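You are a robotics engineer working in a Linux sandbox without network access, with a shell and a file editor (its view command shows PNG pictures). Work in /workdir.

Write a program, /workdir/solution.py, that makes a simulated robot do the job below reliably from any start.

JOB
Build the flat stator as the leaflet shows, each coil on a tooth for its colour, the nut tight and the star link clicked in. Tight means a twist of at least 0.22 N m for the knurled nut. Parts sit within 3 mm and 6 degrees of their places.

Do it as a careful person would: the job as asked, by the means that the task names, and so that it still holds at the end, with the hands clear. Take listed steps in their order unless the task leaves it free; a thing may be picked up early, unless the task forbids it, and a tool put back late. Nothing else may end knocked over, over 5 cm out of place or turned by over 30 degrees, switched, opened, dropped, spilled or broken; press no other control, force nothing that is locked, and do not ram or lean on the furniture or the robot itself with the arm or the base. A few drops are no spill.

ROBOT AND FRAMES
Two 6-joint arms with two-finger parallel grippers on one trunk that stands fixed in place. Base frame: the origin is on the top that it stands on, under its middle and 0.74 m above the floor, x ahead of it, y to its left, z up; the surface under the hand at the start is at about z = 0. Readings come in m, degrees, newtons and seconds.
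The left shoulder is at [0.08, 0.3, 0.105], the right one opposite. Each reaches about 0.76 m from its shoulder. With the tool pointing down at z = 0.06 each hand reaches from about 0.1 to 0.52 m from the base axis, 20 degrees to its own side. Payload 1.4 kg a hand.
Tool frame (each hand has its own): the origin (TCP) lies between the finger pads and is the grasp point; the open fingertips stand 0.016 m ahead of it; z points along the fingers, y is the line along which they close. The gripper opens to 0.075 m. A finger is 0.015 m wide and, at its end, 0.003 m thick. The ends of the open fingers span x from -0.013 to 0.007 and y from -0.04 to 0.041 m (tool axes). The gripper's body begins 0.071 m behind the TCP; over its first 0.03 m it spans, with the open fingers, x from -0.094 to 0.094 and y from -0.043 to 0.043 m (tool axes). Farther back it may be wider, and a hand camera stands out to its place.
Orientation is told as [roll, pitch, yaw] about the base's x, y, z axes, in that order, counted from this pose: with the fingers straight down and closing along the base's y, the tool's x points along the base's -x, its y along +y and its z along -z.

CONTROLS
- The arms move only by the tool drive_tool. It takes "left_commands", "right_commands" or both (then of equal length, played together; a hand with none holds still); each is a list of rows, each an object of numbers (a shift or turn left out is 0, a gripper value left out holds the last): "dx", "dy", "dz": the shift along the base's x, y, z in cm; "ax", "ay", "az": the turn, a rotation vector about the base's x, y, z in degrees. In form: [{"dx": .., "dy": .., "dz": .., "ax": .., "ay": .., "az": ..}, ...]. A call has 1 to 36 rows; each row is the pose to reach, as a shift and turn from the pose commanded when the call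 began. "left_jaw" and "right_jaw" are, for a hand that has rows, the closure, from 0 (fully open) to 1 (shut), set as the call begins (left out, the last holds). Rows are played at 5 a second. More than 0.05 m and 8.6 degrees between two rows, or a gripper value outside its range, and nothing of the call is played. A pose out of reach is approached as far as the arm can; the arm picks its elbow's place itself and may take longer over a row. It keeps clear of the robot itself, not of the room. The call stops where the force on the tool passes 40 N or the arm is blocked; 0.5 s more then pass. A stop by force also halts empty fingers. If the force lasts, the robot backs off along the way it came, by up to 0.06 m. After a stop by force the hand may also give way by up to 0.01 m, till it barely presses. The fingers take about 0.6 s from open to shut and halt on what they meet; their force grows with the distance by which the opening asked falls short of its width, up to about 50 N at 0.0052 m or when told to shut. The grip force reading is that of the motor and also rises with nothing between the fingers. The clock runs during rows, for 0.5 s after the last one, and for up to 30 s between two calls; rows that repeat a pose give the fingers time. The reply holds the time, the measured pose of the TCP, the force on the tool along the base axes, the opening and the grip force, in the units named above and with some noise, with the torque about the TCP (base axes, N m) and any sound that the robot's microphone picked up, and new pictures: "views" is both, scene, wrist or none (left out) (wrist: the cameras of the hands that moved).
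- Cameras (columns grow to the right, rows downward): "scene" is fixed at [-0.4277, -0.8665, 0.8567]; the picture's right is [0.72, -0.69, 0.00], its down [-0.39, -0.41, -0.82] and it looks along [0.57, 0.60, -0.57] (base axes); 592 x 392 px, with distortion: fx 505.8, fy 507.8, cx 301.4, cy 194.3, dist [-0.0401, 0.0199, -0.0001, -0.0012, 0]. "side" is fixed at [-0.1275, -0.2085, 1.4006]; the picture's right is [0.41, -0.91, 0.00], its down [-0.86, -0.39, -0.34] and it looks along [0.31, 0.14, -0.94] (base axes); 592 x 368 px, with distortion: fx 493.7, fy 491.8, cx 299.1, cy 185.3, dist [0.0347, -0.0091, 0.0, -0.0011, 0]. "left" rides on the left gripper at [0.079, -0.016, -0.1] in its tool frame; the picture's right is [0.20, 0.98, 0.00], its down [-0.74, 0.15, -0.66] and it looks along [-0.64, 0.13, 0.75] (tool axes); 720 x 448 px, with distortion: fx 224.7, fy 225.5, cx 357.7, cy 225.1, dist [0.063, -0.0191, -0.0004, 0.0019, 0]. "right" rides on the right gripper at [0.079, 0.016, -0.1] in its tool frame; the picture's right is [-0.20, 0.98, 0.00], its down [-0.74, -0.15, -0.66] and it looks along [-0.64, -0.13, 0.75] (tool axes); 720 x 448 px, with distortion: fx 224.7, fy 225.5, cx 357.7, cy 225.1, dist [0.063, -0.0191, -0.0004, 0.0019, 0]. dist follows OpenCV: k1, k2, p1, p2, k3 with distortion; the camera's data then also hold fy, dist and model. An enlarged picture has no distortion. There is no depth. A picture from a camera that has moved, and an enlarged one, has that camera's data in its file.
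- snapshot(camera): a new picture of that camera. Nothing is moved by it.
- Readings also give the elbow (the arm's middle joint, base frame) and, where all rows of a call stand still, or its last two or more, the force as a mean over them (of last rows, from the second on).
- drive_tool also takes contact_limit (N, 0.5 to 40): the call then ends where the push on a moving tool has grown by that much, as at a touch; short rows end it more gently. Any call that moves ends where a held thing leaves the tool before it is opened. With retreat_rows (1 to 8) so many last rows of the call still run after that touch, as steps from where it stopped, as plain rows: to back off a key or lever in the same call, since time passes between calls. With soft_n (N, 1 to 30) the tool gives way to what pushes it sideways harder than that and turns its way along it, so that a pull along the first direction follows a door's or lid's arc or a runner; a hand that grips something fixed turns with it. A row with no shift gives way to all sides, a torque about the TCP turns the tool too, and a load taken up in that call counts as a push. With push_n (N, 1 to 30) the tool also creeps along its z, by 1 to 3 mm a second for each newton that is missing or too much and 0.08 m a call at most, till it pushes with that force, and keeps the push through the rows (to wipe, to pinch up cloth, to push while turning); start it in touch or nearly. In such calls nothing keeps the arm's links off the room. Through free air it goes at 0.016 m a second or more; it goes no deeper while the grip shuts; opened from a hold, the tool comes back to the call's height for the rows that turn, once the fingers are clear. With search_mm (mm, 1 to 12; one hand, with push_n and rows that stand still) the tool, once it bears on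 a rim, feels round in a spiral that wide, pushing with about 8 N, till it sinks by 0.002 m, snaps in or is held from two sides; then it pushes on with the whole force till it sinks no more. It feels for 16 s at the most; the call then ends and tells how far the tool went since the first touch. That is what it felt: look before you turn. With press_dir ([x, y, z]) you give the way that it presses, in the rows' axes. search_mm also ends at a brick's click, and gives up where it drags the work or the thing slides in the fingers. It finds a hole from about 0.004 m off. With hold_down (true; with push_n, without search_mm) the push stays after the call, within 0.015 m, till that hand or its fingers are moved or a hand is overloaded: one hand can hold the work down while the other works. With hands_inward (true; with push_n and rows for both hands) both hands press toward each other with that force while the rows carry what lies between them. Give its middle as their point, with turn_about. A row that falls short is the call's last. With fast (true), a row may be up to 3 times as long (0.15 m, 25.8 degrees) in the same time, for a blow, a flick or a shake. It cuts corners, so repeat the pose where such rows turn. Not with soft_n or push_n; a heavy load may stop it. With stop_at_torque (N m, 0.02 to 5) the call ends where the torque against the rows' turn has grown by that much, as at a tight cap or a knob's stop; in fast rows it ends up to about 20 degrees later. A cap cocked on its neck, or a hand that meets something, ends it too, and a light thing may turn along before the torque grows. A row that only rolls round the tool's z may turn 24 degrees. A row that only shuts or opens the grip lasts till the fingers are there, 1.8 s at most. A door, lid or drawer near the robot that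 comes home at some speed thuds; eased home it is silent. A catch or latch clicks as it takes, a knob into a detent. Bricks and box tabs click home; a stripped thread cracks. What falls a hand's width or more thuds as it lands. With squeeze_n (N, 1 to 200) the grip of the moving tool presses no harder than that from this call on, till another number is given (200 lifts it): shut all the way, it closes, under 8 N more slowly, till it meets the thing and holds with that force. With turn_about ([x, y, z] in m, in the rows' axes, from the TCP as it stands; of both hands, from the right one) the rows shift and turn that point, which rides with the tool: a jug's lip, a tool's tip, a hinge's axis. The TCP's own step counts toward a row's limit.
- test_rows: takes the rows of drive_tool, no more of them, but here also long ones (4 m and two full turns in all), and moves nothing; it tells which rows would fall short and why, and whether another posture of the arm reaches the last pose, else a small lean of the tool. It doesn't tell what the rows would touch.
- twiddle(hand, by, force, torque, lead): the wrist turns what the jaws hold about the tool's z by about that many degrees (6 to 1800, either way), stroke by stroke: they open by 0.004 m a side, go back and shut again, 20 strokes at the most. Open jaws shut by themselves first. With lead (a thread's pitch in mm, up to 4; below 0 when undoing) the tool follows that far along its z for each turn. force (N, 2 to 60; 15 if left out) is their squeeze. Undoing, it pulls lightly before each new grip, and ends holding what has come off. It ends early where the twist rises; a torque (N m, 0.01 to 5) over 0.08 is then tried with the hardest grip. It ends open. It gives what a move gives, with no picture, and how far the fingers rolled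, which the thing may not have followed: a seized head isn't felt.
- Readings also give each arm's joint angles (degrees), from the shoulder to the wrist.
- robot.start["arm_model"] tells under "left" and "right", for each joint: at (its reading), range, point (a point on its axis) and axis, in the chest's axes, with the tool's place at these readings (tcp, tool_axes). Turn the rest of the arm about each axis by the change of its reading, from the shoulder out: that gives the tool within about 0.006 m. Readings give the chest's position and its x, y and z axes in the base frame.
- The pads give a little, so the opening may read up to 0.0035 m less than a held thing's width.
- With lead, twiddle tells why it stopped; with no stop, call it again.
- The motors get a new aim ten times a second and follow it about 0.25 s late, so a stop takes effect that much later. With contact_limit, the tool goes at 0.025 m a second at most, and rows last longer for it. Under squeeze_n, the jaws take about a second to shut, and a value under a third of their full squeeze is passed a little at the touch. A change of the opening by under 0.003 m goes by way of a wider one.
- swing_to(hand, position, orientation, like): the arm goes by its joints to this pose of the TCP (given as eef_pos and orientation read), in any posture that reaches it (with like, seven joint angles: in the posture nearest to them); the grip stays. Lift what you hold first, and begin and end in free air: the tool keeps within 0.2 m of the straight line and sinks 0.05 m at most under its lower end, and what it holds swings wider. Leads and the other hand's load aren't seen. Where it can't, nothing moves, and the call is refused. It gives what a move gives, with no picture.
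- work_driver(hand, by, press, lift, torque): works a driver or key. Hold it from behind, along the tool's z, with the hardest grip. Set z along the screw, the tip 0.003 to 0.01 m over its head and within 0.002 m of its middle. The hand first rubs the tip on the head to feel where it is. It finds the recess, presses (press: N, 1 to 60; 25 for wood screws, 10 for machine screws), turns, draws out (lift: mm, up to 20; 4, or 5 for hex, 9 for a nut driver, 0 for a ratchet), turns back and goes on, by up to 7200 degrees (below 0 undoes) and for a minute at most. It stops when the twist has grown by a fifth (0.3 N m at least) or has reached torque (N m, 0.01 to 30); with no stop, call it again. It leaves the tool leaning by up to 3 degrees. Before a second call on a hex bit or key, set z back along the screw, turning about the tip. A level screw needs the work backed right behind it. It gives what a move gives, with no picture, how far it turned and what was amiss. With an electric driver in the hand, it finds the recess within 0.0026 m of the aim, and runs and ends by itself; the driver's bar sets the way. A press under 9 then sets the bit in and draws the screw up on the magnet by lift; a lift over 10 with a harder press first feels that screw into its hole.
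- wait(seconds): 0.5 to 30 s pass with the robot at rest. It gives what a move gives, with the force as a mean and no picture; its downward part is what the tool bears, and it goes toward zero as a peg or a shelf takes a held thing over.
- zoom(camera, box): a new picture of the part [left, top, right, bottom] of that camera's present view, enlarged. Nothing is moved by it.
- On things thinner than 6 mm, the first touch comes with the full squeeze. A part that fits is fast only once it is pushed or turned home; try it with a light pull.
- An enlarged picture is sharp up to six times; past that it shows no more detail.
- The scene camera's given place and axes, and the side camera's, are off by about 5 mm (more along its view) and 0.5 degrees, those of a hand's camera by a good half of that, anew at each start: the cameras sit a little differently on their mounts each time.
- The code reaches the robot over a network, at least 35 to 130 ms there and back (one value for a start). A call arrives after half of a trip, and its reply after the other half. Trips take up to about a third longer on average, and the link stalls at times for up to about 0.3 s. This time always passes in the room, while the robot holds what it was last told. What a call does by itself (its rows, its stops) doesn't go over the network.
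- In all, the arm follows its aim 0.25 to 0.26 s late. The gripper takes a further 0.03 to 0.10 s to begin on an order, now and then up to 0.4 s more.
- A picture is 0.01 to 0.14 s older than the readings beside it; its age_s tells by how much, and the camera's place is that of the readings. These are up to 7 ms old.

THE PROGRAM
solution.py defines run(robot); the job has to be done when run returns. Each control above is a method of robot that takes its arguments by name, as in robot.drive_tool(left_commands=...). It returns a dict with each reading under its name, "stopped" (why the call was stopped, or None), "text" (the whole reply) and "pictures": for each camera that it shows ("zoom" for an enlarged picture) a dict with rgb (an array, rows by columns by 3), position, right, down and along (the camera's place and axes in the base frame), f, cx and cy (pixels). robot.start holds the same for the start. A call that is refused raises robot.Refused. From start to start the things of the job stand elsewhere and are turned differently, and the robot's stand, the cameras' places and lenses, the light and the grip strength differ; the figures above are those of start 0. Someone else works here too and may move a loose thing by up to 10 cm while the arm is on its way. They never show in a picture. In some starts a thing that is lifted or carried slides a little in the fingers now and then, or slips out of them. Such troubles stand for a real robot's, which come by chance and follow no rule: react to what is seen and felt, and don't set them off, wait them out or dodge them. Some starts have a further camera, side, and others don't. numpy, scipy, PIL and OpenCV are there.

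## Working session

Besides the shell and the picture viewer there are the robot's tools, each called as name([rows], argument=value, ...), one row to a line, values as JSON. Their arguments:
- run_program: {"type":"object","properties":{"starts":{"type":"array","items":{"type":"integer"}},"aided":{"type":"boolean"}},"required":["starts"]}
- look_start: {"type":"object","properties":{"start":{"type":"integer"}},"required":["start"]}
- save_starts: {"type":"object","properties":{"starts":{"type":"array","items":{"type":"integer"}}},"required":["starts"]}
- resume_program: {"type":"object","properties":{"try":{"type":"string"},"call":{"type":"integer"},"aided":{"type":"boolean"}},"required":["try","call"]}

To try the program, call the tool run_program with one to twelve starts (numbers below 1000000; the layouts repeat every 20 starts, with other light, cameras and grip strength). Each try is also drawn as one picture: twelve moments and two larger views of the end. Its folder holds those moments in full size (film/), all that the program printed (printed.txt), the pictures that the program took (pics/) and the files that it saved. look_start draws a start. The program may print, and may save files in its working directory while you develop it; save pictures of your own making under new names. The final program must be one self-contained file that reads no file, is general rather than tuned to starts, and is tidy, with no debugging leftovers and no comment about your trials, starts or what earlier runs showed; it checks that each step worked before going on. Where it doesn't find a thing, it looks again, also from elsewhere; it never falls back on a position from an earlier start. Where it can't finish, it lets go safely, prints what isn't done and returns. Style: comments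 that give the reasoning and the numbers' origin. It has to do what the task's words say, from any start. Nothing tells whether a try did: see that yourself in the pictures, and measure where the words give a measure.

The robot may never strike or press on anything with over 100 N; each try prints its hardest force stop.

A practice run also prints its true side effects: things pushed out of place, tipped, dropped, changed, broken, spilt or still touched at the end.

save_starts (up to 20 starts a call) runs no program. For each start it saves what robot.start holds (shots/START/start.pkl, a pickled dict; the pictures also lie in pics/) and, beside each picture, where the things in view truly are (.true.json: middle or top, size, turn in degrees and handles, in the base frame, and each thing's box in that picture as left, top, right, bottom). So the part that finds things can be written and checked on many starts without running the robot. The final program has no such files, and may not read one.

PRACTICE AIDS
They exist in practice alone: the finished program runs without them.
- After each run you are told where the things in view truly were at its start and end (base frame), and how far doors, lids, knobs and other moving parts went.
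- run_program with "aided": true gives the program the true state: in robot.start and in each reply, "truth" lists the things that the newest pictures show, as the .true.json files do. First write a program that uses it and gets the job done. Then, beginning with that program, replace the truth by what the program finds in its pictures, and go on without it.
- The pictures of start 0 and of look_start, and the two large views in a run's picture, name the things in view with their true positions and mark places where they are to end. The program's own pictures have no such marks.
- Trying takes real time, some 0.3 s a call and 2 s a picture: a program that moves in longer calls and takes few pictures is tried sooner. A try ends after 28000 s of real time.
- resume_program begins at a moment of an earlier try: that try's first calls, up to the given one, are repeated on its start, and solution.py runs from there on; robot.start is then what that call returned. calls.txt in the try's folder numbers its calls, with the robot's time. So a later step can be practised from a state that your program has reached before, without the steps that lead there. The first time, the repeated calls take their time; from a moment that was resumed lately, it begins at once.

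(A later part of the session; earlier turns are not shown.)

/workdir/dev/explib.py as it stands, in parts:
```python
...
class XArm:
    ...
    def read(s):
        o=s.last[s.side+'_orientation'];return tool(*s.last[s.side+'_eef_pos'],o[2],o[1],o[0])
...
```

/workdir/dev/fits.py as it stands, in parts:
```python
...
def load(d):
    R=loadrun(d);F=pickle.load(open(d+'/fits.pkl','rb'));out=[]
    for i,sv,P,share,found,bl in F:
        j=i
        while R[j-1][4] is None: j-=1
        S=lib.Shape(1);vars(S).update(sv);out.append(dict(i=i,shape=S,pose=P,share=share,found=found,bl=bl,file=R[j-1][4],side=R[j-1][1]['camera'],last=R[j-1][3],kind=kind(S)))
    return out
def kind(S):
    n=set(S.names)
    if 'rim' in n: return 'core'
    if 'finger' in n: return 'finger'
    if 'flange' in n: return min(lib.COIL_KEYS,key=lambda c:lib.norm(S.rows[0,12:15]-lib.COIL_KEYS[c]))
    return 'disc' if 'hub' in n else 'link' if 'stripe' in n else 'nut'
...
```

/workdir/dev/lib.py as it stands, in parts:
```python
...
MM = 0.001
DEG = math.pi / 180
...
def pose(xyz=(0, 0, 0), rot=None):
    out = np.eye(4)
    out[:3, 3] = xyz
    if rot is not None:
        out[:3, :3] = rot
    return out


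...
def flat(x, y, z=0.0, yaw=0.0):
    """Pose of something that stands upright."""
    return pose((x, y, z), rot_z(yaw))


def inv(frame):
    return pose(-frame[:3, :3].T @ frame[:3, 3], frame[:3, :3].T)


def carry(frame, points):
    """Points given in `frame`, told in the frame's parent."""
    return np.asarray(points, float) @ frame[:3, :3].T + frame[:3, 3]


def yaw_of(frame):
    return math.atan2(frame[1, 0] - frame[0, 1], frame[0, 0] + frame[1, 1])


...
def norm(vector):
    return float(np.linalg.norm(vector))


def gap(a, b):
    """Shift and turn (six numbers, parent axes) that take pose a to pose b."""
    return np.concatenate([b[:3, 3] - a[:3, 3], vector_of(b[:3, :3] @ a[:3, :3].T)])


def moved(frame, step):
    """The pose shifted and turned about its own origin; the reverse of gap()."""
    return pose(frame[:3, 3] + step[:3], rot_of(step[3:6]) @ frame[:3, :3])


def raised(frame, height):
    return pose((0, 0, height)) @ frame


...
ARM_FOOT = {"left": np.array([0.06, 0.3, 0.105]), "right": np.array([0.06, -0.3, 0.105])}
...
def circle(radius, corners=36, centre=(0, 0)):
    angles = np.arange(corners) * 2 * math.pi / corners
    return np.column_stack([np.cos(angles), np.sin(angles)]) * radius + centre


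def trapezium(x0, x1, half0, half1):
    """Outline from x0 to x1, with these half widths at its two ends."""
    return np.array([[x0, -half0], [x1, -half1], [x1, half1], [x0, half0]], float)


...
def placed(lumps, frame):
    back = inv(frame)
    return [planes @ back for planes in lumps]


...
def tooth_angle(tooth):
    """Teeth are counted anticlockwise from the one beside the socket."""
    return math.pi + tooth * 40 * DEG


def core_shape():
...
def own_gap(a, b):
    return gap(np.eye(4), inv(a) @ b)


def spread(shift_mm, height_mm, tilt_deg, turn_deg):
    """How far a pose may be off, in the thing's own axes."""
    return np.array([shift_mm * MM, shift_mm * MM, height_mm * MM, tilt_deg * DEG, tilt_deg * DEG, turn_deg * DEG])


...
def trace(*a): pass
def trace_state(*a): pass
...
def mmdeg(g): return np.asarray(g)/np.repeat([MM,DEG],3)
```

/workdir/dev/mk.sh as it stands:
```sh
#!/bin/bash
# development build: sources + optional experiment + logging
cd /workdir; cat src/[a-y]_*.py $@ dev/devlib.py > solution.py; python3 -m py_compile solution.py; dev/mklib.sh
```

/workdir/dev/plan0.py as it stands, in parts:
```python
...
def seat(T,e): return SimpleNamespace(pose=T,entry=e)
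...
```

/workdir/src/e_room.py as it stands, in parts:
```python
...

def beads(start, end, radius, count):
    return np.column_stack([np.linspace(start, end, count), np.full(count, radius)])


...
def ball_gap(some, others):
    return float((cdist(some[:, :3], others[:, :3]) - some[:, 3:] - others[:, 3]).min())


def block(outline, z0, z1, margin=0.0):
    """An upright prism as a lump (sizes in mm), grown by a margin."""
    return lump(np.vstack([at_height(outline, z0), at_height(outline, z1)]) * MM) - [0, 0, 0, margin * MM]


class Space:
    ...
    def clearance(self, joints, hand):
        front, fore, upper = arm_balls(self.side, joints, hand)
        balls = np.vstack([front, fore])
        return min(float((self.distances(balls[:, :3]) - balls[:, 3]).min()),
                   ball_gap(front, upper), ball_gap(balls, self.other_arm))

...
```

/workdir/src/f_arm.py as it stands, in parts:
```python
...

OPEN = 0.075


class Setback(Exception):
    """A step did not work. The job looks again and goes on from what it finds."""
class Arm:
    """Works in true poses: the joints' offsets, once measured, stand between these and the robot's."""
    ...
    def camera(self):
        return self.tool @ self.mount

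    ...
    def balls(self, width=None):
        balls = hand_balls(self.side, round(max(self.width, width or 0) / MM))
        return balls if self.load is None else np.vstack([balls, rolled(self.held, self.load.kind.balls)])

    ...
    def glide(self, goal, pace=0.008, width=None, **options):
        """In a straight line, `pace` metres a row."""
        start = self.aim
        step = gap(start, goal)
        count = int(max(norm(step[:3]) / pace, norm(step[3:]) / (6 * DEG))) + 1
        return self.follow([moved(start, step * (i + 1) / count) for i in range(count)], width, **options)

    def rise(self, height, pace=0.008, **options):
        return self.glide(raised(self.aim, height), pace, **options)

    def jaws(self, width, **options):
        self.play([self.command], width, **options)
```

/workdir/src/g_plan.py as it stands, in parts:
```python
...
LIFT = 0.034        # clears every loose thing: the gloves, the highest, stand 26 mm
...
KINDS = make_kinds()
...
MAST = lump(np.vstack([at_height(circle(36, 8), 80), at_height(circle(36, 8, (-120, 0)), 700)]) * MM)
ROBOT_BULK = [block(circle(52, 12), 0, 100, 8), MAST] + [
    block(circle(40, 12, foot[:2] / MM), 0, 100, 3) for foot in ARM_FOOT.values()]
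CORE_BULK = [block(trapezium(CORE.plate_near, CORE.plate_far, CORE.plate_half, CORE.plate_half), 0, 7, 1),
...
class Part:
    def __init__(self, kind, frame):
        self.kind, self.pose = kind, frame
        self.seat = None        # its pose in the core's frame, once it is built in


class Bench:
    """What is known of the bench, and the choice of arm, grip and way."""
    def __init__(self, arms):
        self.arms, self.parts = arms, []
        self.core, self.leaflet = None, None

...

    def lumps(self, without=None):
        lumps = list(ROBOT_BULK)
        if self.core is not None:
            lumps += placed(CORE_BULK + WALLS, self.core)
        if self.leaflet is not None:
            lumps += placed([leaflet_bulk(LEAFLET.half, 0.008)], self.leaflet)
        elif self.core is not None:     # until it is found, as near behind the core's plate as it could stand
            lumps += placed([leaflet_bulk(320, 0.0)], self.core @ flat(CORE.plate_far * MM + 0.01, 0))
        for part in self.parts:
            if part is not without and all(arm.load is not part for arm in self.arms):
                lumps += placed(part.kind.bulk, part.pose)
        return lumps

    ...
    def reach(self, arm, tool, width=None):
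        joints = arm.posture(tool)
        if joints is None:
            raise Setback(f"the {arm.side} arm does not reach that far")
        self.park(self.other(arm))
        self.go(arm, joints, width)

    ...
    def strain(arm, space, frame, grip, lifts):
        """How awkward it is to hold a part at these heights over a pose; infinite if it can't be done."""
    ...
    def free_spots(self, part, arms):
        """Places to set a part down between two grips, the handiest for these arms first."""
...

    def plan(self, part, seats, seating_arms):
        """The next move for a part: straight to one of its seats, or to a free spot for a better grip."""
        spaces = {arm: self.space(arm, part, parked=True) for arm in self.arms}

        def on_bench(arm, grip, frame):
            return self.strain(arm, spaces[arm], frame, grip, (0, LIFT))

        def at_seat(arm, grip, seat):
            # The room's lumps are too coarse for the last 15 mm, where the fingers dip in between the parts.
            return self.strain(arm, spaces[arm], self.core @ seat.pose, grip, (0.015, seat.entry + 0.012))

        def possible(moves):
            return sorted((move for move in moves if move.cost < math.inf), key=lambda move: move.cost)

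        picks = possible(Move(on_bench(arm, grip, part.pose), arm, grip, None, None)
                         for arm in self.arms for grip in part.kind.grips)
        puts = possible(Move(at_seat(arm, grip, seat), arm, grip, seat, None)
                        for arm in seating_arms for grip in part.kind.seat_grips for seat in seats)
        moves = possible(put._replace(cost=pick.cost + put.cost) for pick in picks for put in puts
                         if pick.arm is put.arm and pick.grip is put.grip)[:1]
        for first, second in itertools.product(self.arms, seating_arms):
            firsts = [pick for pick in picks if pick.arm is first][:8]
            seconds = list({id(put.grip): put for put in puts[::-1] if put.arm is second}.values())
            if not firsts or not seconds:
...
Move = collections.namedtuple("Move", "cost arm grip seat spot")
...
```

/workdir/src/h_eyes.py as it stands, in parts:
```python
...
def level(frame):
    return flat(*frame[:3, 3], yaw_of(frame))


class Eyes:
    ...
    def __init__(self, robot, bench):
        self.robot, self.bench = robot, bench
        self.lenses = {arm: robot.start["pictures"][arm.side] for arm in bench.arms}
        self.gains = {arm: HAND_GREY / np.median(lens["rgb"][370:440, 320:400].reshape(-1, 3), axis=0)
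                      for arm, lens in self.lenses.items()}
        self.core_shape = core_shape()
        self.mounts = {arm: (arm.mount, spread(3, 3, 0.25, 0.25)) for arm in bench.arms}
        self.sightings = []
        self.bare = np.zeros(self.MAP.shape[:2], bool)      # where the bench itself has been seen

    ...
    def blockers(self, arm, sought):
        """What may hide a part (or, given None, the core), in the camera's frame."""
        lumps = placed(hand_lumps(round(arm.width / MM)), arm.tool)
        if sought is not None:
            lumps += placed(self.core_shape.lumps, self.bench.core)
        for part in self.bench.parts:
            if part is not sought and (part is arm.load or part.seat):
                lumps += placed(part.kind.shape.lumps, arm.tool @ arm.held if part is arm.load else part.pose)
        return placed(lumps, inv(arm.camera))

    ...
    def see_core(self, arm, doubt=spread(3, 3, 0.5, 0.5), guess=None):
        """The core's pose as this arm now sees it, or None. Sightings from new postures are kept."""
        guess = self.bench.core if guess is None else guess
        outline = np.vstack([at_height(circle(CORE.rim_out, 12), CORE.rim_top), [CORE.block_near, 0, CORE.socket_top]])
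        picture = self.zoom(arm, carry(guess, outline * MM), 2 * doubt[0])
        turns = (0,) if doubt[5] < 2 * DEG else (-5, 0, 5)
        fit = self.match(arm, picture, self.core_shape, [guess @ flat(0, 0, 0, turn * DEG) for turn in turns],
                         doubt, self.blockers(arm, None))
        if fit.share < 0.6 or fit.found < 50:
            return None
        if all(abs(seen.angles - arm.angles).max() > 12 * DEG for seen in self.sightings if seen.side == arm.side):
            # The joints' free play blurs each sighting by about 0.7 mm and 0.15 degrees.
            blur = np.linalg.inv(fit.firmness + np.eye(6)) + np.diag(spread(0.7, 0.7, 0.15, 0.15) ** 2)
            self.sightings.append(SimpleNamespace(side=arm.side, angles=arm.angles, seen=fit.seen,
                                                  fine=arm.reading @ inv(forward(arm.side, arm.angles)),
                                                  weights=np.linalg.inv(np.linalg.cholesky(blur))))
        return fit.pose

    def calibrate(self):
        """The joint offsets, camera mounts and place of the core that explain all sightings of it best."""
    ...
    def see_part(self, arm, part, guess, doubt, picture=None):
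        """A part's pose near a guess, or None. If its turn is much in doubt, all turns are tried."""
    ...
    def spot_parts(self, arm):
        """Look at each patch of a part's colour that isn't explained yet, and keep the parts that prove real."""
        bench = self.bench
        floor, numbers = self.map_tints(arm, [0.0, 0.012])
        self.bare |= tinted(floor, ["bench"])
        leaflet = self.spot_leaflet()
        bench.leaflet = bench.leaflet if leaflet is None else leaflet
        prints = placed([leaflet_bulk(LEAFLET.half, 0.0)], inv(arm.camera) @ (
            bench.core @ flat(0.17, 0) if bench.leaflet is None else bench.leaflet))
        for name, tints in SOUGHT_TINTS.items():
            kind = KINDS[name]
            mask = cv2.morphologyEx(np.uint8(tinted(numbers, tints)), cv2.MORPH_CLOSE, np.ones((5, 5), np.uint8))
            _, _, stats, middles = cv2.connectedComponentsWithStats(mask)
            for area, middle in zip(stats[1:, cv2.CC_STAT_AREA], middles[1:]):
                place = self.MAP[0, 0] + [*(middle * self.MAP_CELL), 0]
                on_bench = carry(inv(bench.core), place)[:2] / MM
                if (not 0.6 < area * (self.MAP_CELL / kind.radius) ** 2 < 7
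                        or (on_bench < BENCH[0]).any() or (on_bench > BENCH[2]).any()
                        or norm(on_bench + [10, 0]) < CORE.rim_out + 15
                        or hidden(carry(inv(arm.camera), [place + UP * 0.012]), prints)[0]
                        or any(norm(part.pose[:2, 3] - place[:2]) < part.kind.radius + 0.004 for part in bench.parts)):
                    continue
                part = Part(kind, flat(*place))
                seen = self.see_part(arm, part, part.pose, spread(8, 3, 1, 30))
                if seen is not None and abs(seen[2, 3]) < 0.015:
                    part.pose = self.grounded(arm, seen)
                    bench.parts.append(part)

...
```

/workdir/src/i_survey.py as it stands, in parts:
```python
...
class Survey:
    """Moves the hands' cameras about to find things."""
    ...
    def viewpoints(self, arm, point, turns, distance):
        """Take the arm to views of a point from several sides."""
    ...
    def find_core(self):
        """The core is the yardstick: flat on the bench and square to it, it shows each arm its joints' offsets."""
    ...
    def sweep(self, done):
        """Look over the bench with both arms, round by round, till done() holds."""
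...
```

```bash
cd /workdir; python3 - <<'E'
import re
def sub(f,a,b,n=1):
    s=open(f).read(); assert a in s,(f,a); open(f,'w').write(s.replace(a,b,n))
sub('src/e_room.py','''                   ball_gap(front, upper), ball_gap(balls, self.other_arm))''','''                   ball_gap(front, upper) - OWN_MARGIN, ball_gap(balls, self.other_arm))''')
sub('src/e_room.py','''

def beads(''','''OWN_MARGIN = 0.009      # the robot will not bring a hand nearer than this to its own arm


def beads(''')
sub('src/g_plan.py','''ROBOT_BULK = [block(circle(52, 12), 0, 100, 8), MAST] + [
    block(circle(40, 12, foot[:2] / MM), 0, 100, 3) for foot in ARM_FOOT.values()]''','''FOOT_BULK = [block(circle(40, 12), 0, 100, 3), block(trapezium(-36, 36, 100, 100), 0, 45)]      # an arm's base and plate
ROBOT_BULK = [block(circle(52, 12), 0, 100, 8), MAST] + [
    planes for foot in ARM_FOOT.values() for planes in placed(FOOT_BULK, flat(*foot[:2]))]''')
sub('src/g_plan.py','''        self.seat = None        # its pose in the core's frame, once it is built in
''','''        self.seat = None        # its place on the core, once it is built in
        self.tried = []         # moves that ended in a setback
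''')
sub('src/g_plan.py','''        picks = possible(Move(on_bench(arm, grip, part.pose), arm, grip, None, None)
''','''        def mistrust(arm, grip):
            return 2 * sum(move.arm is arm and move.grip is grip for move in part.tried) ** 2

        picks = possible(Move(on_bench(arm, grip, part.pose) + mistrust(arm, grip), arm, grip, None, None)
''')
sub('src/g_plan.py','''        self.arms, self.parts = arms, []
''','''        self.arms, self.parts, self.missing = arms, [], []
''')
sub('src/g_plan.py','''    def lumps(self, without=None):''','''    def lose(self, part):
        self.parts.remove(part)
        self.missing.append(part)

    def lumps(self, without=None):''')
sub('src/h_eyes.py','''                        or any(norm(part.pose[:2, 3] - place[:2]) < part.kind.radius + 0.004 for part in bench.parts)):''','''                        or any(norm(part.pose[:2, 3] - place[:2]) < part.kind.radius + slack for part in bench.parts)):''')
sub('src/h_eyes.py','''                on_bench = carry(''','''                slack = 0.03 * norm(place - arm.camera[:3, 3])
                on_bench = carry(''')
sub('src/h_eyes.py','''        if sought is not None:
            lumps += placed(self.core_shape.lumps, self.bench.core)
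        for part in self.bench.parts:
            if part is not sought and (part is arm.load or part.seat):
                lumps += placed(part.kind.shape.lumps, arm.tool @ arm.held if part is arm.load else part.pose)
''','''        core = self.last_core.get(arm, self.bench.core)
        if sought is not None:
            lumps += placed(self.core_shape.lumps, core)
        for part in self.bench.parts:
            if part is not sought and (part is arm.load or part.seat):
                lumps += placed(part.kind.shape.lumps, arm.tool @ arm.held if part is arm.load else core @ part.seat.pose)
''')
sub('src/h_eyes.py','''        self.sightings = []
''','''        self.sightings, self.last_core = [], {}
''')
sub('src/h_eyes.py','''        return fit.pose

    def calibrate''','''        self.last_core[arm] = fit.pose
        return fit.pose

    def calibrate''')
E
cat > src/j_work.py <<'E'


# ---------------------------------------------------------------- handling

SQUEEZE = 30        # N
TOUCH = 18          # N; the joints' friction alone shows as up to 15 N
JAW_PLAY = 0.012    # the jaws open this much wider than the part when they go down round it
Seat = collections.namedtuple("Seat", "pose entry")     # in the core's frame; how high over it the part first engages


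class Handler:
    """Picks parts up and puts them down, guided by what the hand's camera sees."""

    def __init__(self, bench, eyes):
        self.bench, self.eyes = bench, eyes

    def pick(self, part, arm, grip):
        bench, opening = self.bench, grip.width + JAW_PLAY
        bench.reach(arm, raised(part.pose @ grip.tool, LIFT), opening)
        doubt = spread(7, 4, 1.5, 6)
        for _ in range(3):
            seen = self.eyes.see_part(arm, part, part.pose, doubt)
            if seen is None:
                bench.lose(part)
                raise Setback(f"the {part.kind.name} is not where it was")
            trace("pick", part.kind.name, arm.side, grip.pitch, mmdeg(gap(part.pose, seen)))
            part.pose, doubt = self.turned_like(part, level(seen), part.pose), spread(2, 3, 1.5, 3)
            miss = gap(arm.tool, raised(part.pose @ grip.tool, LIFT))
            if norm(miss[:2]) < 0.0025 and norm(miss[3:]) < 3 * DEG:
                break
            arm.glide(raised(part.pose @ grip.tool, LIFT))
        if not arm.glide(part.pose @ grip.tool, contact_limit=TOUCH):
            raise Setback(f"the fingers can't get down to the {part.kind.name}")
        trace(" down", mmdeg(gap(part.pose @ grip.tool, arm.tool)), arm.force)
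        arm.jaws(0, squeeze_n=SQUEEZE)
        trace(" shut", arm.width / MM, arm.force)
        if abs(arm.width - grip.width + 0.001) > 0.003:
            raise Setback(f"the fingers missed the {part.kind.name}")
        arm.load, arm.held = part, inv(grip.tool)
        arm.rise(LIFT)
        self.see_load(arm)
        trace(" held", arm.width / MM, mmdeg(gap(inv(grip.tool), arm.held)))

    @staticmethod
    def turned_like(part, frame, model):
        """A round part has no turn of its own, so it is given the one that suits."""
        return frame @ flat(0, 0, 0, yaw_of(inv(frame) @ model)) if part.kind.round else frame

    def see_load(self, arm):
        """Measure how the part sits in the fingers; it may have slid."""
        part, guess = arm.load, arm.tool @ arm.held
        for doubt in (spread(1.6, 1.6, 4, 4), spread(5, 5, 12, 6)):
            seen = self.eyes.see_part(arm, part, guess, doubt) if arm.width > EMPTY else None
            if seen is not None:
                if norm(gap(guess, seen)[:3]) > 0.0025: trace(" SLID", mmdeg(gap(arm.held, inv(arm.tool) @ seen)))
                arm.held = inv(arm.tool) @ self.turned_like(part, seen, guess)
                return
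        raise Setback(f"the {part.kind.name} has slipped")

    def see_core(self, arm):
        for doubt in (spread(3, 3, 0.5, 0.5), spread(7, 7, 1.5, 1.5)):
            core = self.eyes.see_core(arm, doubt)
            if core is not None:
                return core
        raise Setback("the core can't be made out")

    def off_seat(self, arm, seat):
        """The seat as the arm sees it now, and how the held part lies from it."""
        core = self.see_core(arm)
        self.see_load(arm)
        held = arm.tool @ arm.held
        goal = self.turned_like(arm.load, core @ seat.pose, held)
        return goal, own_gap(goal, held)

    def line_up(self, arm, seat, height):
        """Bring the held part to this height over its seat, and return the seat's pose.

        Each move ends some 0.7 mm off at random, so small errors are only partly made good.
        """
        for attempt in range(14):
            goal, off = self.off_seat(arm, seat)
            trace(" line", mmdeg(off), arm.force)
            if (norm(off[:2]) < 0.0008 + 0.0001 * attempt and abs(off[2] - height) < 0.002
                    and norm(off[3:]) < 1.5 * DEG):
                return goal
            tool = raised(goal, height) @ inv(arm.held)
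            miss = gap(arm.tool, tool)
            arm.glide(tool if norm(miss[:3]) > 0.004 else moved(arm.aim, 0.6 * miss), 0.004, contact_limit=TOUCH)
        raise Setback(f"the {arm.load.kind.name} won't line up")

    def let_go(self, arm, play=0.006):
        arm.load.pose = arm.tool @ arm.held
        arm.jaws(arm.width + play)
        arm.load = None

    def set_down(self, arm, spot):
        part = arm.load
        self.bench.reach(arm, raised(spot, LIFT) @ inv(arm.held))
        with contextlib.suppress(Setback):
            self.see_load(arm)
        arm.glide(raised(spot, 0.005) @ inv(arm.held), contact_limit=TOUCH)
        arm.glide(raised(spot, -0.002) @ inv(arm.held), 0.002, contact_limit=TOUCH)
        trace(" set", mmdeg(gap(spot, arm.tool @ arm.held)), arm.force)
        self.let_go(arm, JAW_PLAY)
        part.pose = level(part.pose)
        arm.rise(LIFT)

    def enter(self, arm, seat, depth):
        """Start the held part on to its seat, this deep. If it catches on the edge, it is lifted and aimed anew."""
        self.bench.reach(arm, raised(self.bench.core @ seat.pose, seat.entry + 0.012) @ inv(arm.held))
        for _ in range(6):
            goal = self.line_up(arm, seat, seat.entry + 0.003)
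            arm.rise(seat.entry - depth - self.height(arm, goal), 0.0015)
            trace(" enter", mmdeg(own_gap(goal, arm.tool @ arm.held)), arm.force)
            if self.height(arm, goal) < seat.entry - depth / 2:
                return goal
            arm.rise(depth + 0.003)
        raise Setback(f"the {arm.load.kind.name} won't go on")

    @staticmethod
    def height(arm, goal):
        return (arm.tool @ arm.held)[2, 3] - goal[2, 3]

    def slip_on(self, arm, seat):
        goal = self.enter(arm, seat, 0.007)
        arm.rise(-0.001 - self.height(arm, goal), 0.004, contact_limit=TOUCH)
        trace(" home", mmdeg(own_gap(goal, arm.tool @ arm.held)), arm.force)
        self.leave(arm, seat)

    def leave(self, arm, seat):
        """Let go, draw back and make sure that the part sits."""
        part = arm.load
        self.let_go(arm)
        arm.rise(0.018, 0.005)
        arm.rise(0.018, width=0.06)
        goal = self.see_core(arm) @ seat.pose
        seen = self.eyes.see_part(arm, part, goal, spread(0.5, 2, 2, 2))
        off = None if seen is None else own_gap(goal, seen)
        trace(" seated", None if off is None else mmdeg(off))
        if off is None or norm(off[:3]) > 0.0025 or norm(off[3:5]) > 4 * DEG:
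            raise Setback(f"the {part.kind.name} does not sit")
        part.seat, part.pose = seat, self.bench.core @ seat.pose
        self.eyes.calibrate()

    def free_hand(self, arm):
        """After a setback: draw up from wherever the hand is, and put down what it still holds."""
        bench = self.bench
        if arm.load is not None and arm.width < EMPTY:
            arm.load.pose = arm.tool @ arm.held
            bench.lose(arm.load)
            arm.load = None
        if bench.space(arm, floor=0.024).clearance(arm.joints, arm.balls()) < 0:
            if arm.load is None:
                arm.jaws(arm.width + 0.006)
            arm.rise(LIFT, contact_limit=TOUCH)
        if arm.load is not None:
            self.set_down(arm, bench.resting_place(arm))
E
python3 - <<'E'
def sub(f,a,b,n=1):
    s=open(f).read(); assert a in s,(f,a); open(f,'w').write(s.replace(a,b,n))
sub('/workdir/src/f_arm.py','OPEN = 0.075\n','OPEN = 0.075\nEMPTY = 0.002       # shut jaws that read less than this hold nothing\n')
sub('/workdir/src/g_plan.py','''    def plan(self, part''','''    def resting_place(self, arm):
        """Where to put the held part down, however it lies in the fingers."""
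        grip, space = SimpleNamespace(tool=inv(arm.held), width=arm.width, cost=0), self.space(arm, parked=True)
        spots = [flat(spot[0], spot[1], 0, yaw * DEG)
                 for spot in self.free_spots(arm.load, [arm]) for yaw in range(0, 360, 30)]
        if not spots:
            raise Setback("there is no room on the bench")
        return min(spots, key=lambda spot: self.strain(arm, space, spot, grip, (0, LIFT)))

    def plan(self, part''')
E
cat > src/k_job.py <<'E'


# ------------------------------------------------------------------ the job

def make_seats():
    """Where the leaflet puts things: red on the tooth by the socket, then yellow and blue anticlockwise."""
    seats = {colour: [Seat(flat(0, 0, 0, tooth_angle(tooth)) @ flat(0.05, 0, 0.014), 0.0233) for tooth in range(i, 9, 3)]
             for i, colour in enumerate(("red", "yellow", "blue"))}
    seats["disc"] = [Seat(flat(0, 0, 0.034, yaw * DEG), 0.0245) for yaw in range(0, 360, 20)]
    seats["nut"] = [Seat(flat(0, 0, 0.049, yaw * DEG), 0.0095) for yaw in range(0, 360, 20)]
    seats["link"] = [Seat(flat(-0.0911, 0, 0.0206), 0.0067)]
    return seats


SEATS = make_seats()
ORDER = ["red"] * 3 + ["yellow"] * 3 + ["blue"] * 3 + ["disc", "nut", "link"]       # the leaflet's steps


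class Job:
    def __init__(self, robot):
        self.bench = Bench([Arm(robot, "left"), Arm(robot, "right")])
        self.eyes = Eyes(robot, self.bench)
        self.survey, self.handler = Survey(self.bench, self.eyes), Handler(self.bench, self.eyes)

    def all_known(self, names=KINDS):
        return all(sum(part.kind is KINDS[name] for part in self.bench.parts) >= ORDER.count(name) for name in names)

    def recover(self):
        for arm in self.bench.arms:
            self.handler.free_hand(arm)
        while self.bench.missing:
            self.survey.search(self.bench.missing.pop().pose[:3, 3] * [1, 1, 0], self.all_known)

    def persist(self, step, *arguments):
        """Do a step; after a setback, put things straight and begin it anew."""
        for attempt in range(6):
            try:
                if attempt:
                    self.recover()
                step(*arguments)
                return True
            except Setback as setback:
                trace("SETBACK", setback)
                print(f"Setback: {setback}.")
        return False

    def fetch(self, name):
        """Take up a part of this kind in a grip that suits a free seat, if need be by setting it down in between."""
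        bench = self.bench
        if not self.all_known([name]):
            self.survey.sweep(lambda: self.all_known([name]))
        seats = [seat for seat in SEATS[name] if all(part.seat is not seat for part in bench.parts)]
        for _ in range(3):
            loose = [part for part in bench.parts if part.kind is KINDS[name] and not part.seat]
            choices = [(move, part) for part in loose if (move := bench.plan(part, seats, bench.arms))]
            if not choices:
                break
            move, part = min(choices, key=lambda choice: choice[0].cost)
            part.tried.append(move)
            self.handler.pick(part, move.arm, move.grip)
            if move.seat:
                return move
            self.handler.set_down(move.arm, move.spot)
            part.tried.pop()
        raise Setback(f"no way to take a {KINDS[name].name} to its place")

    def build_in(self, name):
        move = self.fetch(name)
        self.handler.slip_on(move.arm, move.seat)


def run(robot):
    job = Job(robot)
    job.survey.find_core()
    job.survey.sweep(lambda: job.all_known() and job.bench.leaflet is not None)
    trace_state(job)
    for name in ORDER[:10]:
        if not job.persist(job.build_in, name):
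            break
        trace_state(job)
E
cat >> src/i_survey.py <<'E'

    def search(self, point, done):
        """Look round a point from several sides, the nearer arm first, till done() holds."""
        for arm in sorted(self.bench.arms, key=lambda arm: norm(point - ARM_FOOT[arm.side])):
            for _ in self.viewpoints(arm, point, (0, -70, 70), 0.26):
                self.eyes.spot_parts(arm)
                if done():
                    return
E
dev/mk.sh; cd dev; time python3 plan0.py 2 4 8 9 10
```

```text
2 L1 R1 r>8 R1 L1 R1 L2 R1 R1 l>8 L2 L0 R1 R0 5s [17 14  5]
4 R1 R1 l>7 R1 R1 L3 r>(-30,34)12 R1 R1 R2 R3 l>6 R0 R1 R0 5s [13 21  3]
8 R2 l>7 R1 r>9 R1 R1 L2 l>8 R1 R1 R3 R5 l>6 R0 R1 R0 7s [15 21  3]
9 R1 R2 R3 R1 r>13 R1 r>(-30,6)38 R1 R1 R2 L2 l>6 R0 R1 R5 4s [ 7 23  3]
10 L1 L1 l>7 L1 R1 R2 L5 L1 L1 l>9 L1 L0 L1 R0 5s [10 19  2  1]
real	0m26.320s
user	0m37.898s
sys	0m0.088s
```

run_program(starts=[0,1,2,3,4,5,6,7], aided=true)

```text
start 0: the program ran to its end; ended at 409 s after 364 calls; force stops 0; side effects: none; picture: runs/012_start0/film.png
truly, at the start (base frame, m): coil middle [0.457, 0.119, 0.01], turned -5.0 degrees; coil middle [0.384, -0.238, 0.01], turned 142.0 degrees; coil middle [0.409, 0.193, 0.01], turned -126.0 degrees; coil middle [0.445, -0.313, 0.01], turned -169.0 degrees; coil middle [0.321, 0.172, 0.01], turned 63.0 degrees; coil middle [0.206, 0.065, 0.01], turned -125.0 degrees; coil middle [0.378, 0.101, 0.01], turned 19.0 degrees; coil middle [0.298, 0.248, 0.01], turned 46.0 degrees; coil middle [0.331, -0.428, 0.01], turned -108.0 degrees; clamp disc middle [0.348, 0.342, 0.008], turned 23.0 degrees; knurled nut middle [0.527, -0.434, 0.007], turned 43.0 degrees; star link middle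 [0.192, -0.4, 0.012], turned 178.0 degrees; stator core middle [0.355, -0.05, 0.031], turned -90.0 degrees; work gloves middle [0.624, 0.398, 0.013], turned -82.0 degrees; leaflet middle [0.607, -0.049, 0.133], turned -92.0 degrees
truly, at the end (base frame, m): coil middle [0.393, -0.094, 0.024], turned -60.0 degrees; coil middle [0.33, -0.082, 0.024], turned -140.0 degrees; coil middle [0.33, -0.018, 0.024], turned 140.0 degrees; coil middle [0.318, -0.05, 0.024], turned 180.0 degrees; coil middle [0.36, -0.001, 0.024], turned 100.0 degrees; coil middle [0.36, -0.1, 0.024], turned -100.0 degrees; coil middle [0.393, -0.006, 0.024], turned 60.0 degrees; coil middle [0.415, -0.067, 0.024], turned -20.0 degrees; coil middle [0.414, -0.033, 0.024], turned 20.0 degrees; clamp disc middle [0.368, -0.05, 0.042], turned -37.0 degrees; knurled nut middle [0.527, -0.434, 0.007], turned 43.0 degrees; star link middle [0.192, -0.4, 0.012], turned 178.0 degrees; stator core middle [0.355, -0.05, 0.031], turned -90.0 degrees; leaflet middle [0.607, -0.049, 0.133], turned -92.0 degrees
Setback: the red coil has slipped.
calls 365 wall 552 cpu 34

start 1: the program ran to its end; ended at 486 s after 380 calls; force stops 0; side effects: none; picture: runs/012_start1/film.png
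truly, at the start (base frame, m): coil middle [0.128, 0.224, 0.01], turned -126.0 degrees; coil middle [0.327, -0.122, 0.01], turned -39.0 degrees; coil middle [0.32, 0.295, 0.01], turned 70.0 degrees; coil middle [0.469, -0.116, 0.01], turned 136.0 degrees; coil middle [0.175, 0.11, 0.01], turned 167.0 degrees; coil middle [0.397, -0.346, 0.01], turned 151.0 degrees; coil middle [0.251, 0.367, 0.01], turned 89.0 degrees; coil middle [0.49, 0.149, 0.01], turned -102.0 degrees; coil middle [0.188, -0.244, 0.01], turned 2.0 degrees; clamp disc middle [0.417, 0.448, 0.008], turned 68.0 degrees; knurled nut middle [0.404, -0.153, 0.007], turned -4.0 degrees; star link middle [0.55, -0.214, 0.012], turned 99.0 degrees; stator core middle [0.355, 0.05, 0.031], turned -90.0 degrees; work gloves middle [0.624, 0.498, 0.013], turned -82.0 degrees; leaflet middle [0.632, 0.05, 0.133], turned -90.0 degrees
truly, at the end (base frame, m): coil middle [0.393, 0.007, 0.024], turned -60.0 degrees; coil middle [0.33, 0.018, 0.024], turned -140.0 degrees; coil middle [0.33, 0.083, 0.024], turned 140.0 degrees; coil middle [0.318, 0.05, 0.024], turned -180.0 degrees; coil middle [0.415, 0.033, 0.024], turned -20.0 degrees; coil middle [0.415, 0.067, 0.024], turned 20.0 degrees; coil middle [0.393, 0.093, 0.024], turned 60.0 degrees; coil middle [0.36, 0.099, 0.024], turned 100.0 degrees; coil middle [0.359, 0.001, 0.024], turned -100.0 degrees; clamp disc middle [0.368, 0.051, 0.042], turned 67.0 degrees; knurled nut middle [0.404, -0.153, 0.007], turned -4.0 degrees; star link middle [0.55, -0.214, 0.012], turned 99.0 degrees; stator core middle [0.354, 0.05, 0.031], turned -90.0 degrees; leaflet middle [0.632, 0.05, 0.133], turned -90.0 degrees
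Setback: the core can't be made out.
calls 381 wall 606 cpu 35

start 2: the program ran to its end; ended at 406 s after 326 calls; force stops 0; side effects: none; picture: runs/012_start2/film.png
truly, at the start (base frame, m): coil middle [0.074, 0.127, 0.01], turned -52.0 degrees; coil middle [0.134, -0.233, 0.01], turned 83.0 degrees; coil middle [0.208, 0.294, 0.01], turned 168.0 degrees; coil middle [0.21, -0.342, 0.01], turned -20.0 degrees; coil middle [0.11, -0.027, 0.01], turned -72.0 degrees; coil middle [0.33, -0.2, 0.01], turned 79.0 degrees; coil middle [0.354, 0.094, 0.01], turned 179.0 degrees; coil middle [0.396, -0.053, 0.01], turned 171.0 degrees; coil middle [0.219, -0.209, 0.01], turned -27.0 degrees; clamp disc middle [0.352, 0.356, 0.008], turned -28.0 degrees; knurled nut middle [0.316, -0.339, 0.007], turned 0.0 degrees; star link middle [0.372, -0.263, 0.012], turned 176.0 degrees; work gloves middle [0.524, 0.398, 0.013], turned -82.0 degrees; leaflet middle [0.536, -0.034, 0.133], turned -90.0 degrees; stator core middle [0.255, -0.05, 0.031], turned -90.0 degrees
truly, at the end (base frame, m): coil middle [0.293, -0.093, 0.024], turned -60.0 degrees; coil middle [0.315, -0.066, 0.024], turned -20.0 degrees; coil middle [0.23, -0.018, 0.024], turned 140.0 degrees; coil middle [0.293, -0.006, 0.024], turned 60.0 degrees; coil middle [0.259, 0.0, 0.024], turned 100.0 degrees; coil middle [0.26, -0.099, 0.024], turned -100.0 degrees; coil middle [0.218, -0.05, 0.024], turned -180.0 degrees; coil middle [0.23, -0.082, 0.024], turned -140.0 degrees; coil middle [0.315, -0.033, 0.024], turned 20.0 degrees; clamp disc middle [0.268, -0.05, 0.042], turned 12.0 degrees; knurled nut middle [0.316, -0.339, 0.007], turned 0.0 degrees; star link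 middle [0.372, -0.263, 0.012], turned 176.0 degrees; stator core middle [0.255, -0.05, 0.031], turned -90.0 degrees; leaflet middle [0.536, -0.034, 0.133], turned -90.0 degrees
calls 327 wall 524 cpu 35

start 3: the program ran to its end; ended at 410 s after 359 calls; force stops 0; side effects: none; picture: runs/012_start3/film.png
truly, at the start (base frame, m): coil middle [0.382, 0.065, 0.01], turned 84.0 degrees; coil middle [0.275, -0.259, 0.01], turned 145.0 degrees; coil middle [0.292, 0.175, 0.01], turned -146.0 degrees; coil middle [0.373, -0.267, 0.01], turned -12.0 degrees; coil middle [0.389, 0.173, 0.01], turned -91.0 degrees; coil middle [0.374, -0.474, 0.01], turned -160.0 degrees; coil middle [0.09, 0.139, 0.01], turned 120.0 degrees; coil middle [0.455, 0.209, 0.01], turned -159.0 degrees; coil middle [0.154, -0.347, 0.01], turned -121.0 degrees; clamp disc middle [0.176, -0.043, 0.008], turned 39.0 degrees; knurled nut middle [0.453, -0.398, 0.007], turned 100.0 degrees; star link middle [0.433, -0.317, 0.012], turned -15.0 degrees; stator core middle [0.355, -0.1, 0.031], turned -90.0 degrees; work gloves middle [0.624, 0.348, 0.013], turned -82.0 degrees; leaflet middle [0.596, -0.086, 0.133], turned -87.0 degrees
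truly, at the end (base frame, m): coil middle [0.318, -0.1, 0.024], turned -180.0 degrees; coil middle [0.359, -0.051, 0.024], turned 100.0 degrees; coil middle [0.33, -0.069, 0.024], turned 140.0 degrees; coil middle [0.393, -0.143, 0.024], turned -60.0 degrees; coil middle [0.33, -0.132, 0.024], turned -140.0 degrees; coil middle [0.36, -0.149, 0.024], turned -100.0 degrees; coil middle [0.393, -0.057, 0.024], turned 60.0 degrees; coil middle [0.415, -0.117, 0.024], turned -20.0 degrees; coil middle [0.415, -0.083, 0.024], turned 20.0 degrees; clamp disc middle [0.176, -0.043, 0.008], turned 39.0 degrees; knurled nut middle [0.453, -0.398, 0.007], turned 100.0 degrees; star link middle [0.433, -0.317, 0.012], turned -15.0 degrees; stator core middle [0.354, -0.1, 0.031], turned -90.0 degrees; leaflet middle [0.596, -0.086, 0.133], turned -87.0 degrees; work gloves middle [0.624, 0.348, 0.013], turned -82.0 degrees
Setback: the left arm was stopped on its way.
Setback: the right arm was stopped on its way.
Setback: the blue coil does not sit.
Setback: no way to take a blue coil to its place.
Setback: no way to take a blue coil to its place.
Setback: no way to take a blue coil to its place.
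Setback: no way to take a blue coil to its place.
Setback: no way to take a blue coil to its place.
calls 360 wall 536 cpu 33

start 4: the program ran to its end; ended at 410 s after 349 calls; force stops 0; side effects: none; picture: runs/012_start4/film.png
truly, at the start (base frame, m): coil middle [0.163, 0.056, 0.01], turned 116.0 degrees; coil middle [0.411, -0.263, 0.01], turned -115.0 degrees; coil middle [0.471, 0.247, 0.01], turned -164.0 degrees; coil middle [0.591, -0.44, 0.01], turned 81.0 degrees; coil middle [0.233, 0.043, 0.01], turned 171.0 degrees; coil middle [0.161, -0.386, 0.01], turned 16.0 degrees; coil middle [0.417, 0.079, 0.01], turned -22.0 degrees; coil middle [0.36, 0.176, 0.01], turned 180.0 degrees; coil middle [0.516, -0.345, 0.01], turned -171.0 degrees; clamp disc middle [0.246, 0.225, 0.008], turned 138.0 degrees; knurled nut middle [0.369, -0.44, 0.007], turned -57.0 degrees; star link middle [0.426, -0.393, 0.012], turned -111.0 degrees; stator core middle [0.355, -0.1, 0.031], turned -90.0 degrees; work gloves middle [0.624, 0.348, 0.013], turned -82.0 degrees; leaflet middle [0.627, -0.084, 0.133], turned -88.0 degrees
truly, at the end (base frame, m): coil middle [0.318, -0.1, 0.024], turned 180.0 degrees; coil middle [0.33, -0.132, 0.024], turned -140.0 degrees; coil middle [0.36, -0.149, 0.024], turned -100.0 degrees; coil middle [0.394, -0.056, 0.024], turned 60.0 degrees; coil middle [0.36, -0.051, 0.024], turned 100.0 degrees; coil middle [0.416, -0.083, 0.024], turned 20.0 degrees; coil middle [0.393, -0.144, 0.024], turned -60.0 degrees; coil middle [0.415, -0.117, 0.024], turned -20.0 degrees; coil middle [0.33, -0.068, 0.024], turned 140.0 degrees; clamp disc middle [0.246, 0.225, 0.008], turned 138.0 degrees;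 knurled nut middle [0.369, -0.44, 0.007], turned -57.0 degrees; star link middle [0.426, -0.393, 0.012], turned -111.0 degrees; stator core middle [0.354, -0.1, 0.031], turned -90.0 degrees; leaflet middle [0.627, -0.084, 0.133], turned -88.0 degrees; work gloves middle [0.624, 0.348, 0.013], turned -82.0 degrees
Setback: the blue coil does not sit.
Setback: no way to take a blue coil to its place.
Setback: no way to take a blue coil to its place.
Setback: no way to take a blue coil to its place.
Setback: no way to take a blue coil to its place.
Setback: no way to take a blue coil to its place.
Setback: no way to take a blue coil to its place.
calls 350 wall 545 cpu 34

start 5: the program ran to its end; ended at 446 s after 386 calls; force stops 0; side effects: none; picture: runs/012_start5/film.png
truly, at the start (base frame, m): coil middle [0.271, 0.2, 0.01], turned 11.0 degrees; coil middle [0.446, -0.092, 0.01], turned -14.0 degrees; coil middle [0.314, 0.347, 0.01], turned 40.0 degrees; coil middle [0.163, -0.088, 0.01], turned -51.0 degrees; coil middle [0.477, 0.195, 0.01], turned -119.0 degrees; coil middle [0.5, 0.025, 0.01], turned -170.0 degrees; coil middle [0.48, 0.483, 0.01], turned -146.0 degrees; coil middle [0.353, 0.468, 0.01], turned -130.0 degrees; coil middle [0.222, -0.218, 0.01], turned -34.0 degrees; clamp disc middle [0.371, 0.25, 0.008], turned 155.0 degrees; knurled nut middle [0.374, -0.148, 0.007], turned -103.0 degrees; star link middle [0.45, -0.283, 0.012], turned -40.0 degrees; stator core middle [0.355, 0.05, 0.031], turned -90.0 degrees; work gloves middle [0.624, 0.498, 0.013], turned -82.0 degrees; leaflet middle [0.632, 0.05, 0.133], turned -90.0 degrees
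truly, at the end (base frame, m): coil middle [0.393, 0.093, 0.024], turned 60.0 degrees; coil middle [0.415, 0.032, 0.024], turned -20.0 degrees; coil middle [0.33, 0.082, 0.024], turned 140.0 degrees; coil middle [0.393, 0.007, 0.024], turned -62.0 degrees; coil middle [0.359, 0.1, 0.024], turned 100.0 degrees; coil middle [0.415, 0.066, 0.024], turned 20.0 degrees; coil middle [0.318, 0.05, 0.024], turned -180.0 degrees; coil middle [0.33, 0.019, 0.024], turned -140.0 degrees; coil middle [0.36, 0.0, 0.024], turned -100.0 degrees; clamp disc middle [0.368, 0.051, 0.042], turned -4.0 degrees; knurled nut middle [0.374, -0.148, 0.007], turned -103.0 degrees; star link middle [0.45, -0.283, 0.012], turned -40.0 degrees; stator core middle [0.354, 0.05, 0.031], turned -90.0 degrees; leaflet middle [0.632, 0.05, 0.133], turned -90.0 degrees
Setback: the left arm was stopped on its way.
calls 387 wall 608 cpu 35

start 6: the program ran to its end; ended at 188 s after 134 calls; force stops 0; side effects: none; picture: runs/012_start6/film.png
truly, at the start (base frame, m): coil middle [0.431, 0.186, 0.01], turned 35.0 degrees; coil middle [0.124, 0.06, 0.01], turned 59.0 degrees; coil middle [0.141, 0.357, 0.01], turned -176.0 degrees; coil middle [0.313, -0.375, 0.01], turned -168.0 degrees; coil middle [0.395, 0.252, 0.01], turned -82.0 degrees; coil middle [0.196, -0.246, 0.01], turned 96.0 degrees; coil middle [0.124, 0.208, 0.01], turned 3.0 degrees; coil middle [0.291, 0.261, 0.01], turned -14.0 degrees; coil middle [0.404, -0.233, 0.01], turned 52.0 degrees; clamp disc middle [0.316, 0.399, 0.008], turned -85.0 degrees; knurled nut middle [0.363, -0.134, 0.007], turned -73.0 degrees; star link middle [0.359, -0.298, 0.012], turned 123.0 degrees; stator core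 middle [0.305, 0.05, 0.031], turned -90.0 degrees; leaflet middle [0.58, 0.067, 0.133], turned -90.0 degrees; work gloves middle [0.574, 0.498, 0.013], turned -82.0 degrees
truly, at the end (base frame, m): coil middle [0.343, 0.094, 0.024], turned 60.0 degrees; coil middle [0.124, 0.06, 0.01], turned 59.0 degrees; coil middle [0.141, 0.357, 0.01], turned -176.0 degrees; coil middle [0.343, 0.007, 0.024], turned -60.0 degrees; coil middle [0.395, 0.252, 0.01], turned -82.0 degrees; coil middle [0.196, -0.246, 0.01], turned 96.0 degrees; coil middle [0.124, 0.208, 0.01], turned 3.0 degrees; coil middle [0.291, 0.261, 0.01], turned -14.0 degrees; coil middle [0.404, -0.233, 0.01], turned 52.0 degrees; clamp disc middle [0.316, 0.399, 0.008], turned -85.0 degrees; knurled nut middle [0.363, -0.134, 0.007], turned -73.0 degrees; star link middle [0.359, -0.298, 0.012], turned 123.0 degrees; stator core middle [0.305, 0.05, 0.031], turned -90.0 degrees
Setback: the left arm was stopped on its way.
Setback: the right arm was stopped on its way.
Setback: the left arm was stopped on its way.
Setback: the left arm was stopped on its way.
Setback: the left arm was stopped on its way.
Setback: the left arm was stopped on its way.
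calls 135 wall 259 cpu 23

start 7: the program ran to its end; ended at 404 s after 328 calls; force stops 0; side effects: none; picture: runs/012_start7/film.png
truly, at the start (base frame, m): coil middle [0.304, 0.261, 0.01], turned -170.0 degrees; coil middle [0.241, -0.27, 0.01], turned -78.0 degrees; coil middle [0.489, -0.027, 0.01], turned -94.0 degrees; coil middle [0.411, -0.404, 0.01], turned -136.0 degrees; coil middle [0.125, 0.216, 0.01], turned -4.0 degrees; coil middle [0.474, -0.225, 0.01], turned 15.0 degrees; coil middle [0.438, 0.213, 0.01], turned 111.0 degrees; coil middle [0.219, 0.153, 0.01], turned -122.0 degrees; coil middle [0.192, 0.031, 0.01], turned 29.0 degrees; clamp disc middle [0.376, 0.39, 0.008], turned 144.0 degrees; knurled nut middle [0.384, -0.15, 0.007], turned 131.0 degrees; star link middle [0.398, -0.275, 0.012], turned 136.0 degrees; work gloves middle [0.624, 0.448, 0.013], turned -82.0 degrees; stator core middle [0.355, 0.0, 0.031], turned -90.0 degrees; leaflet middle [0.63, -0.014, 0.133], turned -90.0 degrees
truly, at the end (base frame, m): coil middle [0.318, 0.0, 0.024], turned -180.0 degrees; coil middle [0.33, -0.032, 0.024], turned -140.0 degrees; coil middle [0.414, 0.017, 0.024], turned 20.0 degrees; coil middle [0.393, -0.043, 0.024], turned -60.0 degrees; coil middle [0.359, 0.05, 0.024], turned 100.0 degrees; coil middle [0.36, -0.049, 0.024], turned -100.0 degrees; coil middle [0.393, 0.043, 0.024], turned 60.0 degrees; coil middle [0.415, -0.017, 0.024], turned -20.0 degrees; coil middle [0.329, 0.032, 0.024], turned 140.0 degrees; clamp disc middle [0.369, 0.0, 0.042], turned 124.0 degrees; knurled nut middle [0.384, -0.15, 0.007], turned 131.0 degrees; star link middle [0.398, -0.275, 0.012], turned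 136.0 degrees; stator core middle [0.354, 0.0, 0.031], turned -90.0 degrees; leaflet middle [0.63, -0.014, 0.133], turned -90.0 degrees
Setback: the red coil is not where it was.
Setback: the clamp disc is not where it was.
calls 329 wall 542 cpu 36
```

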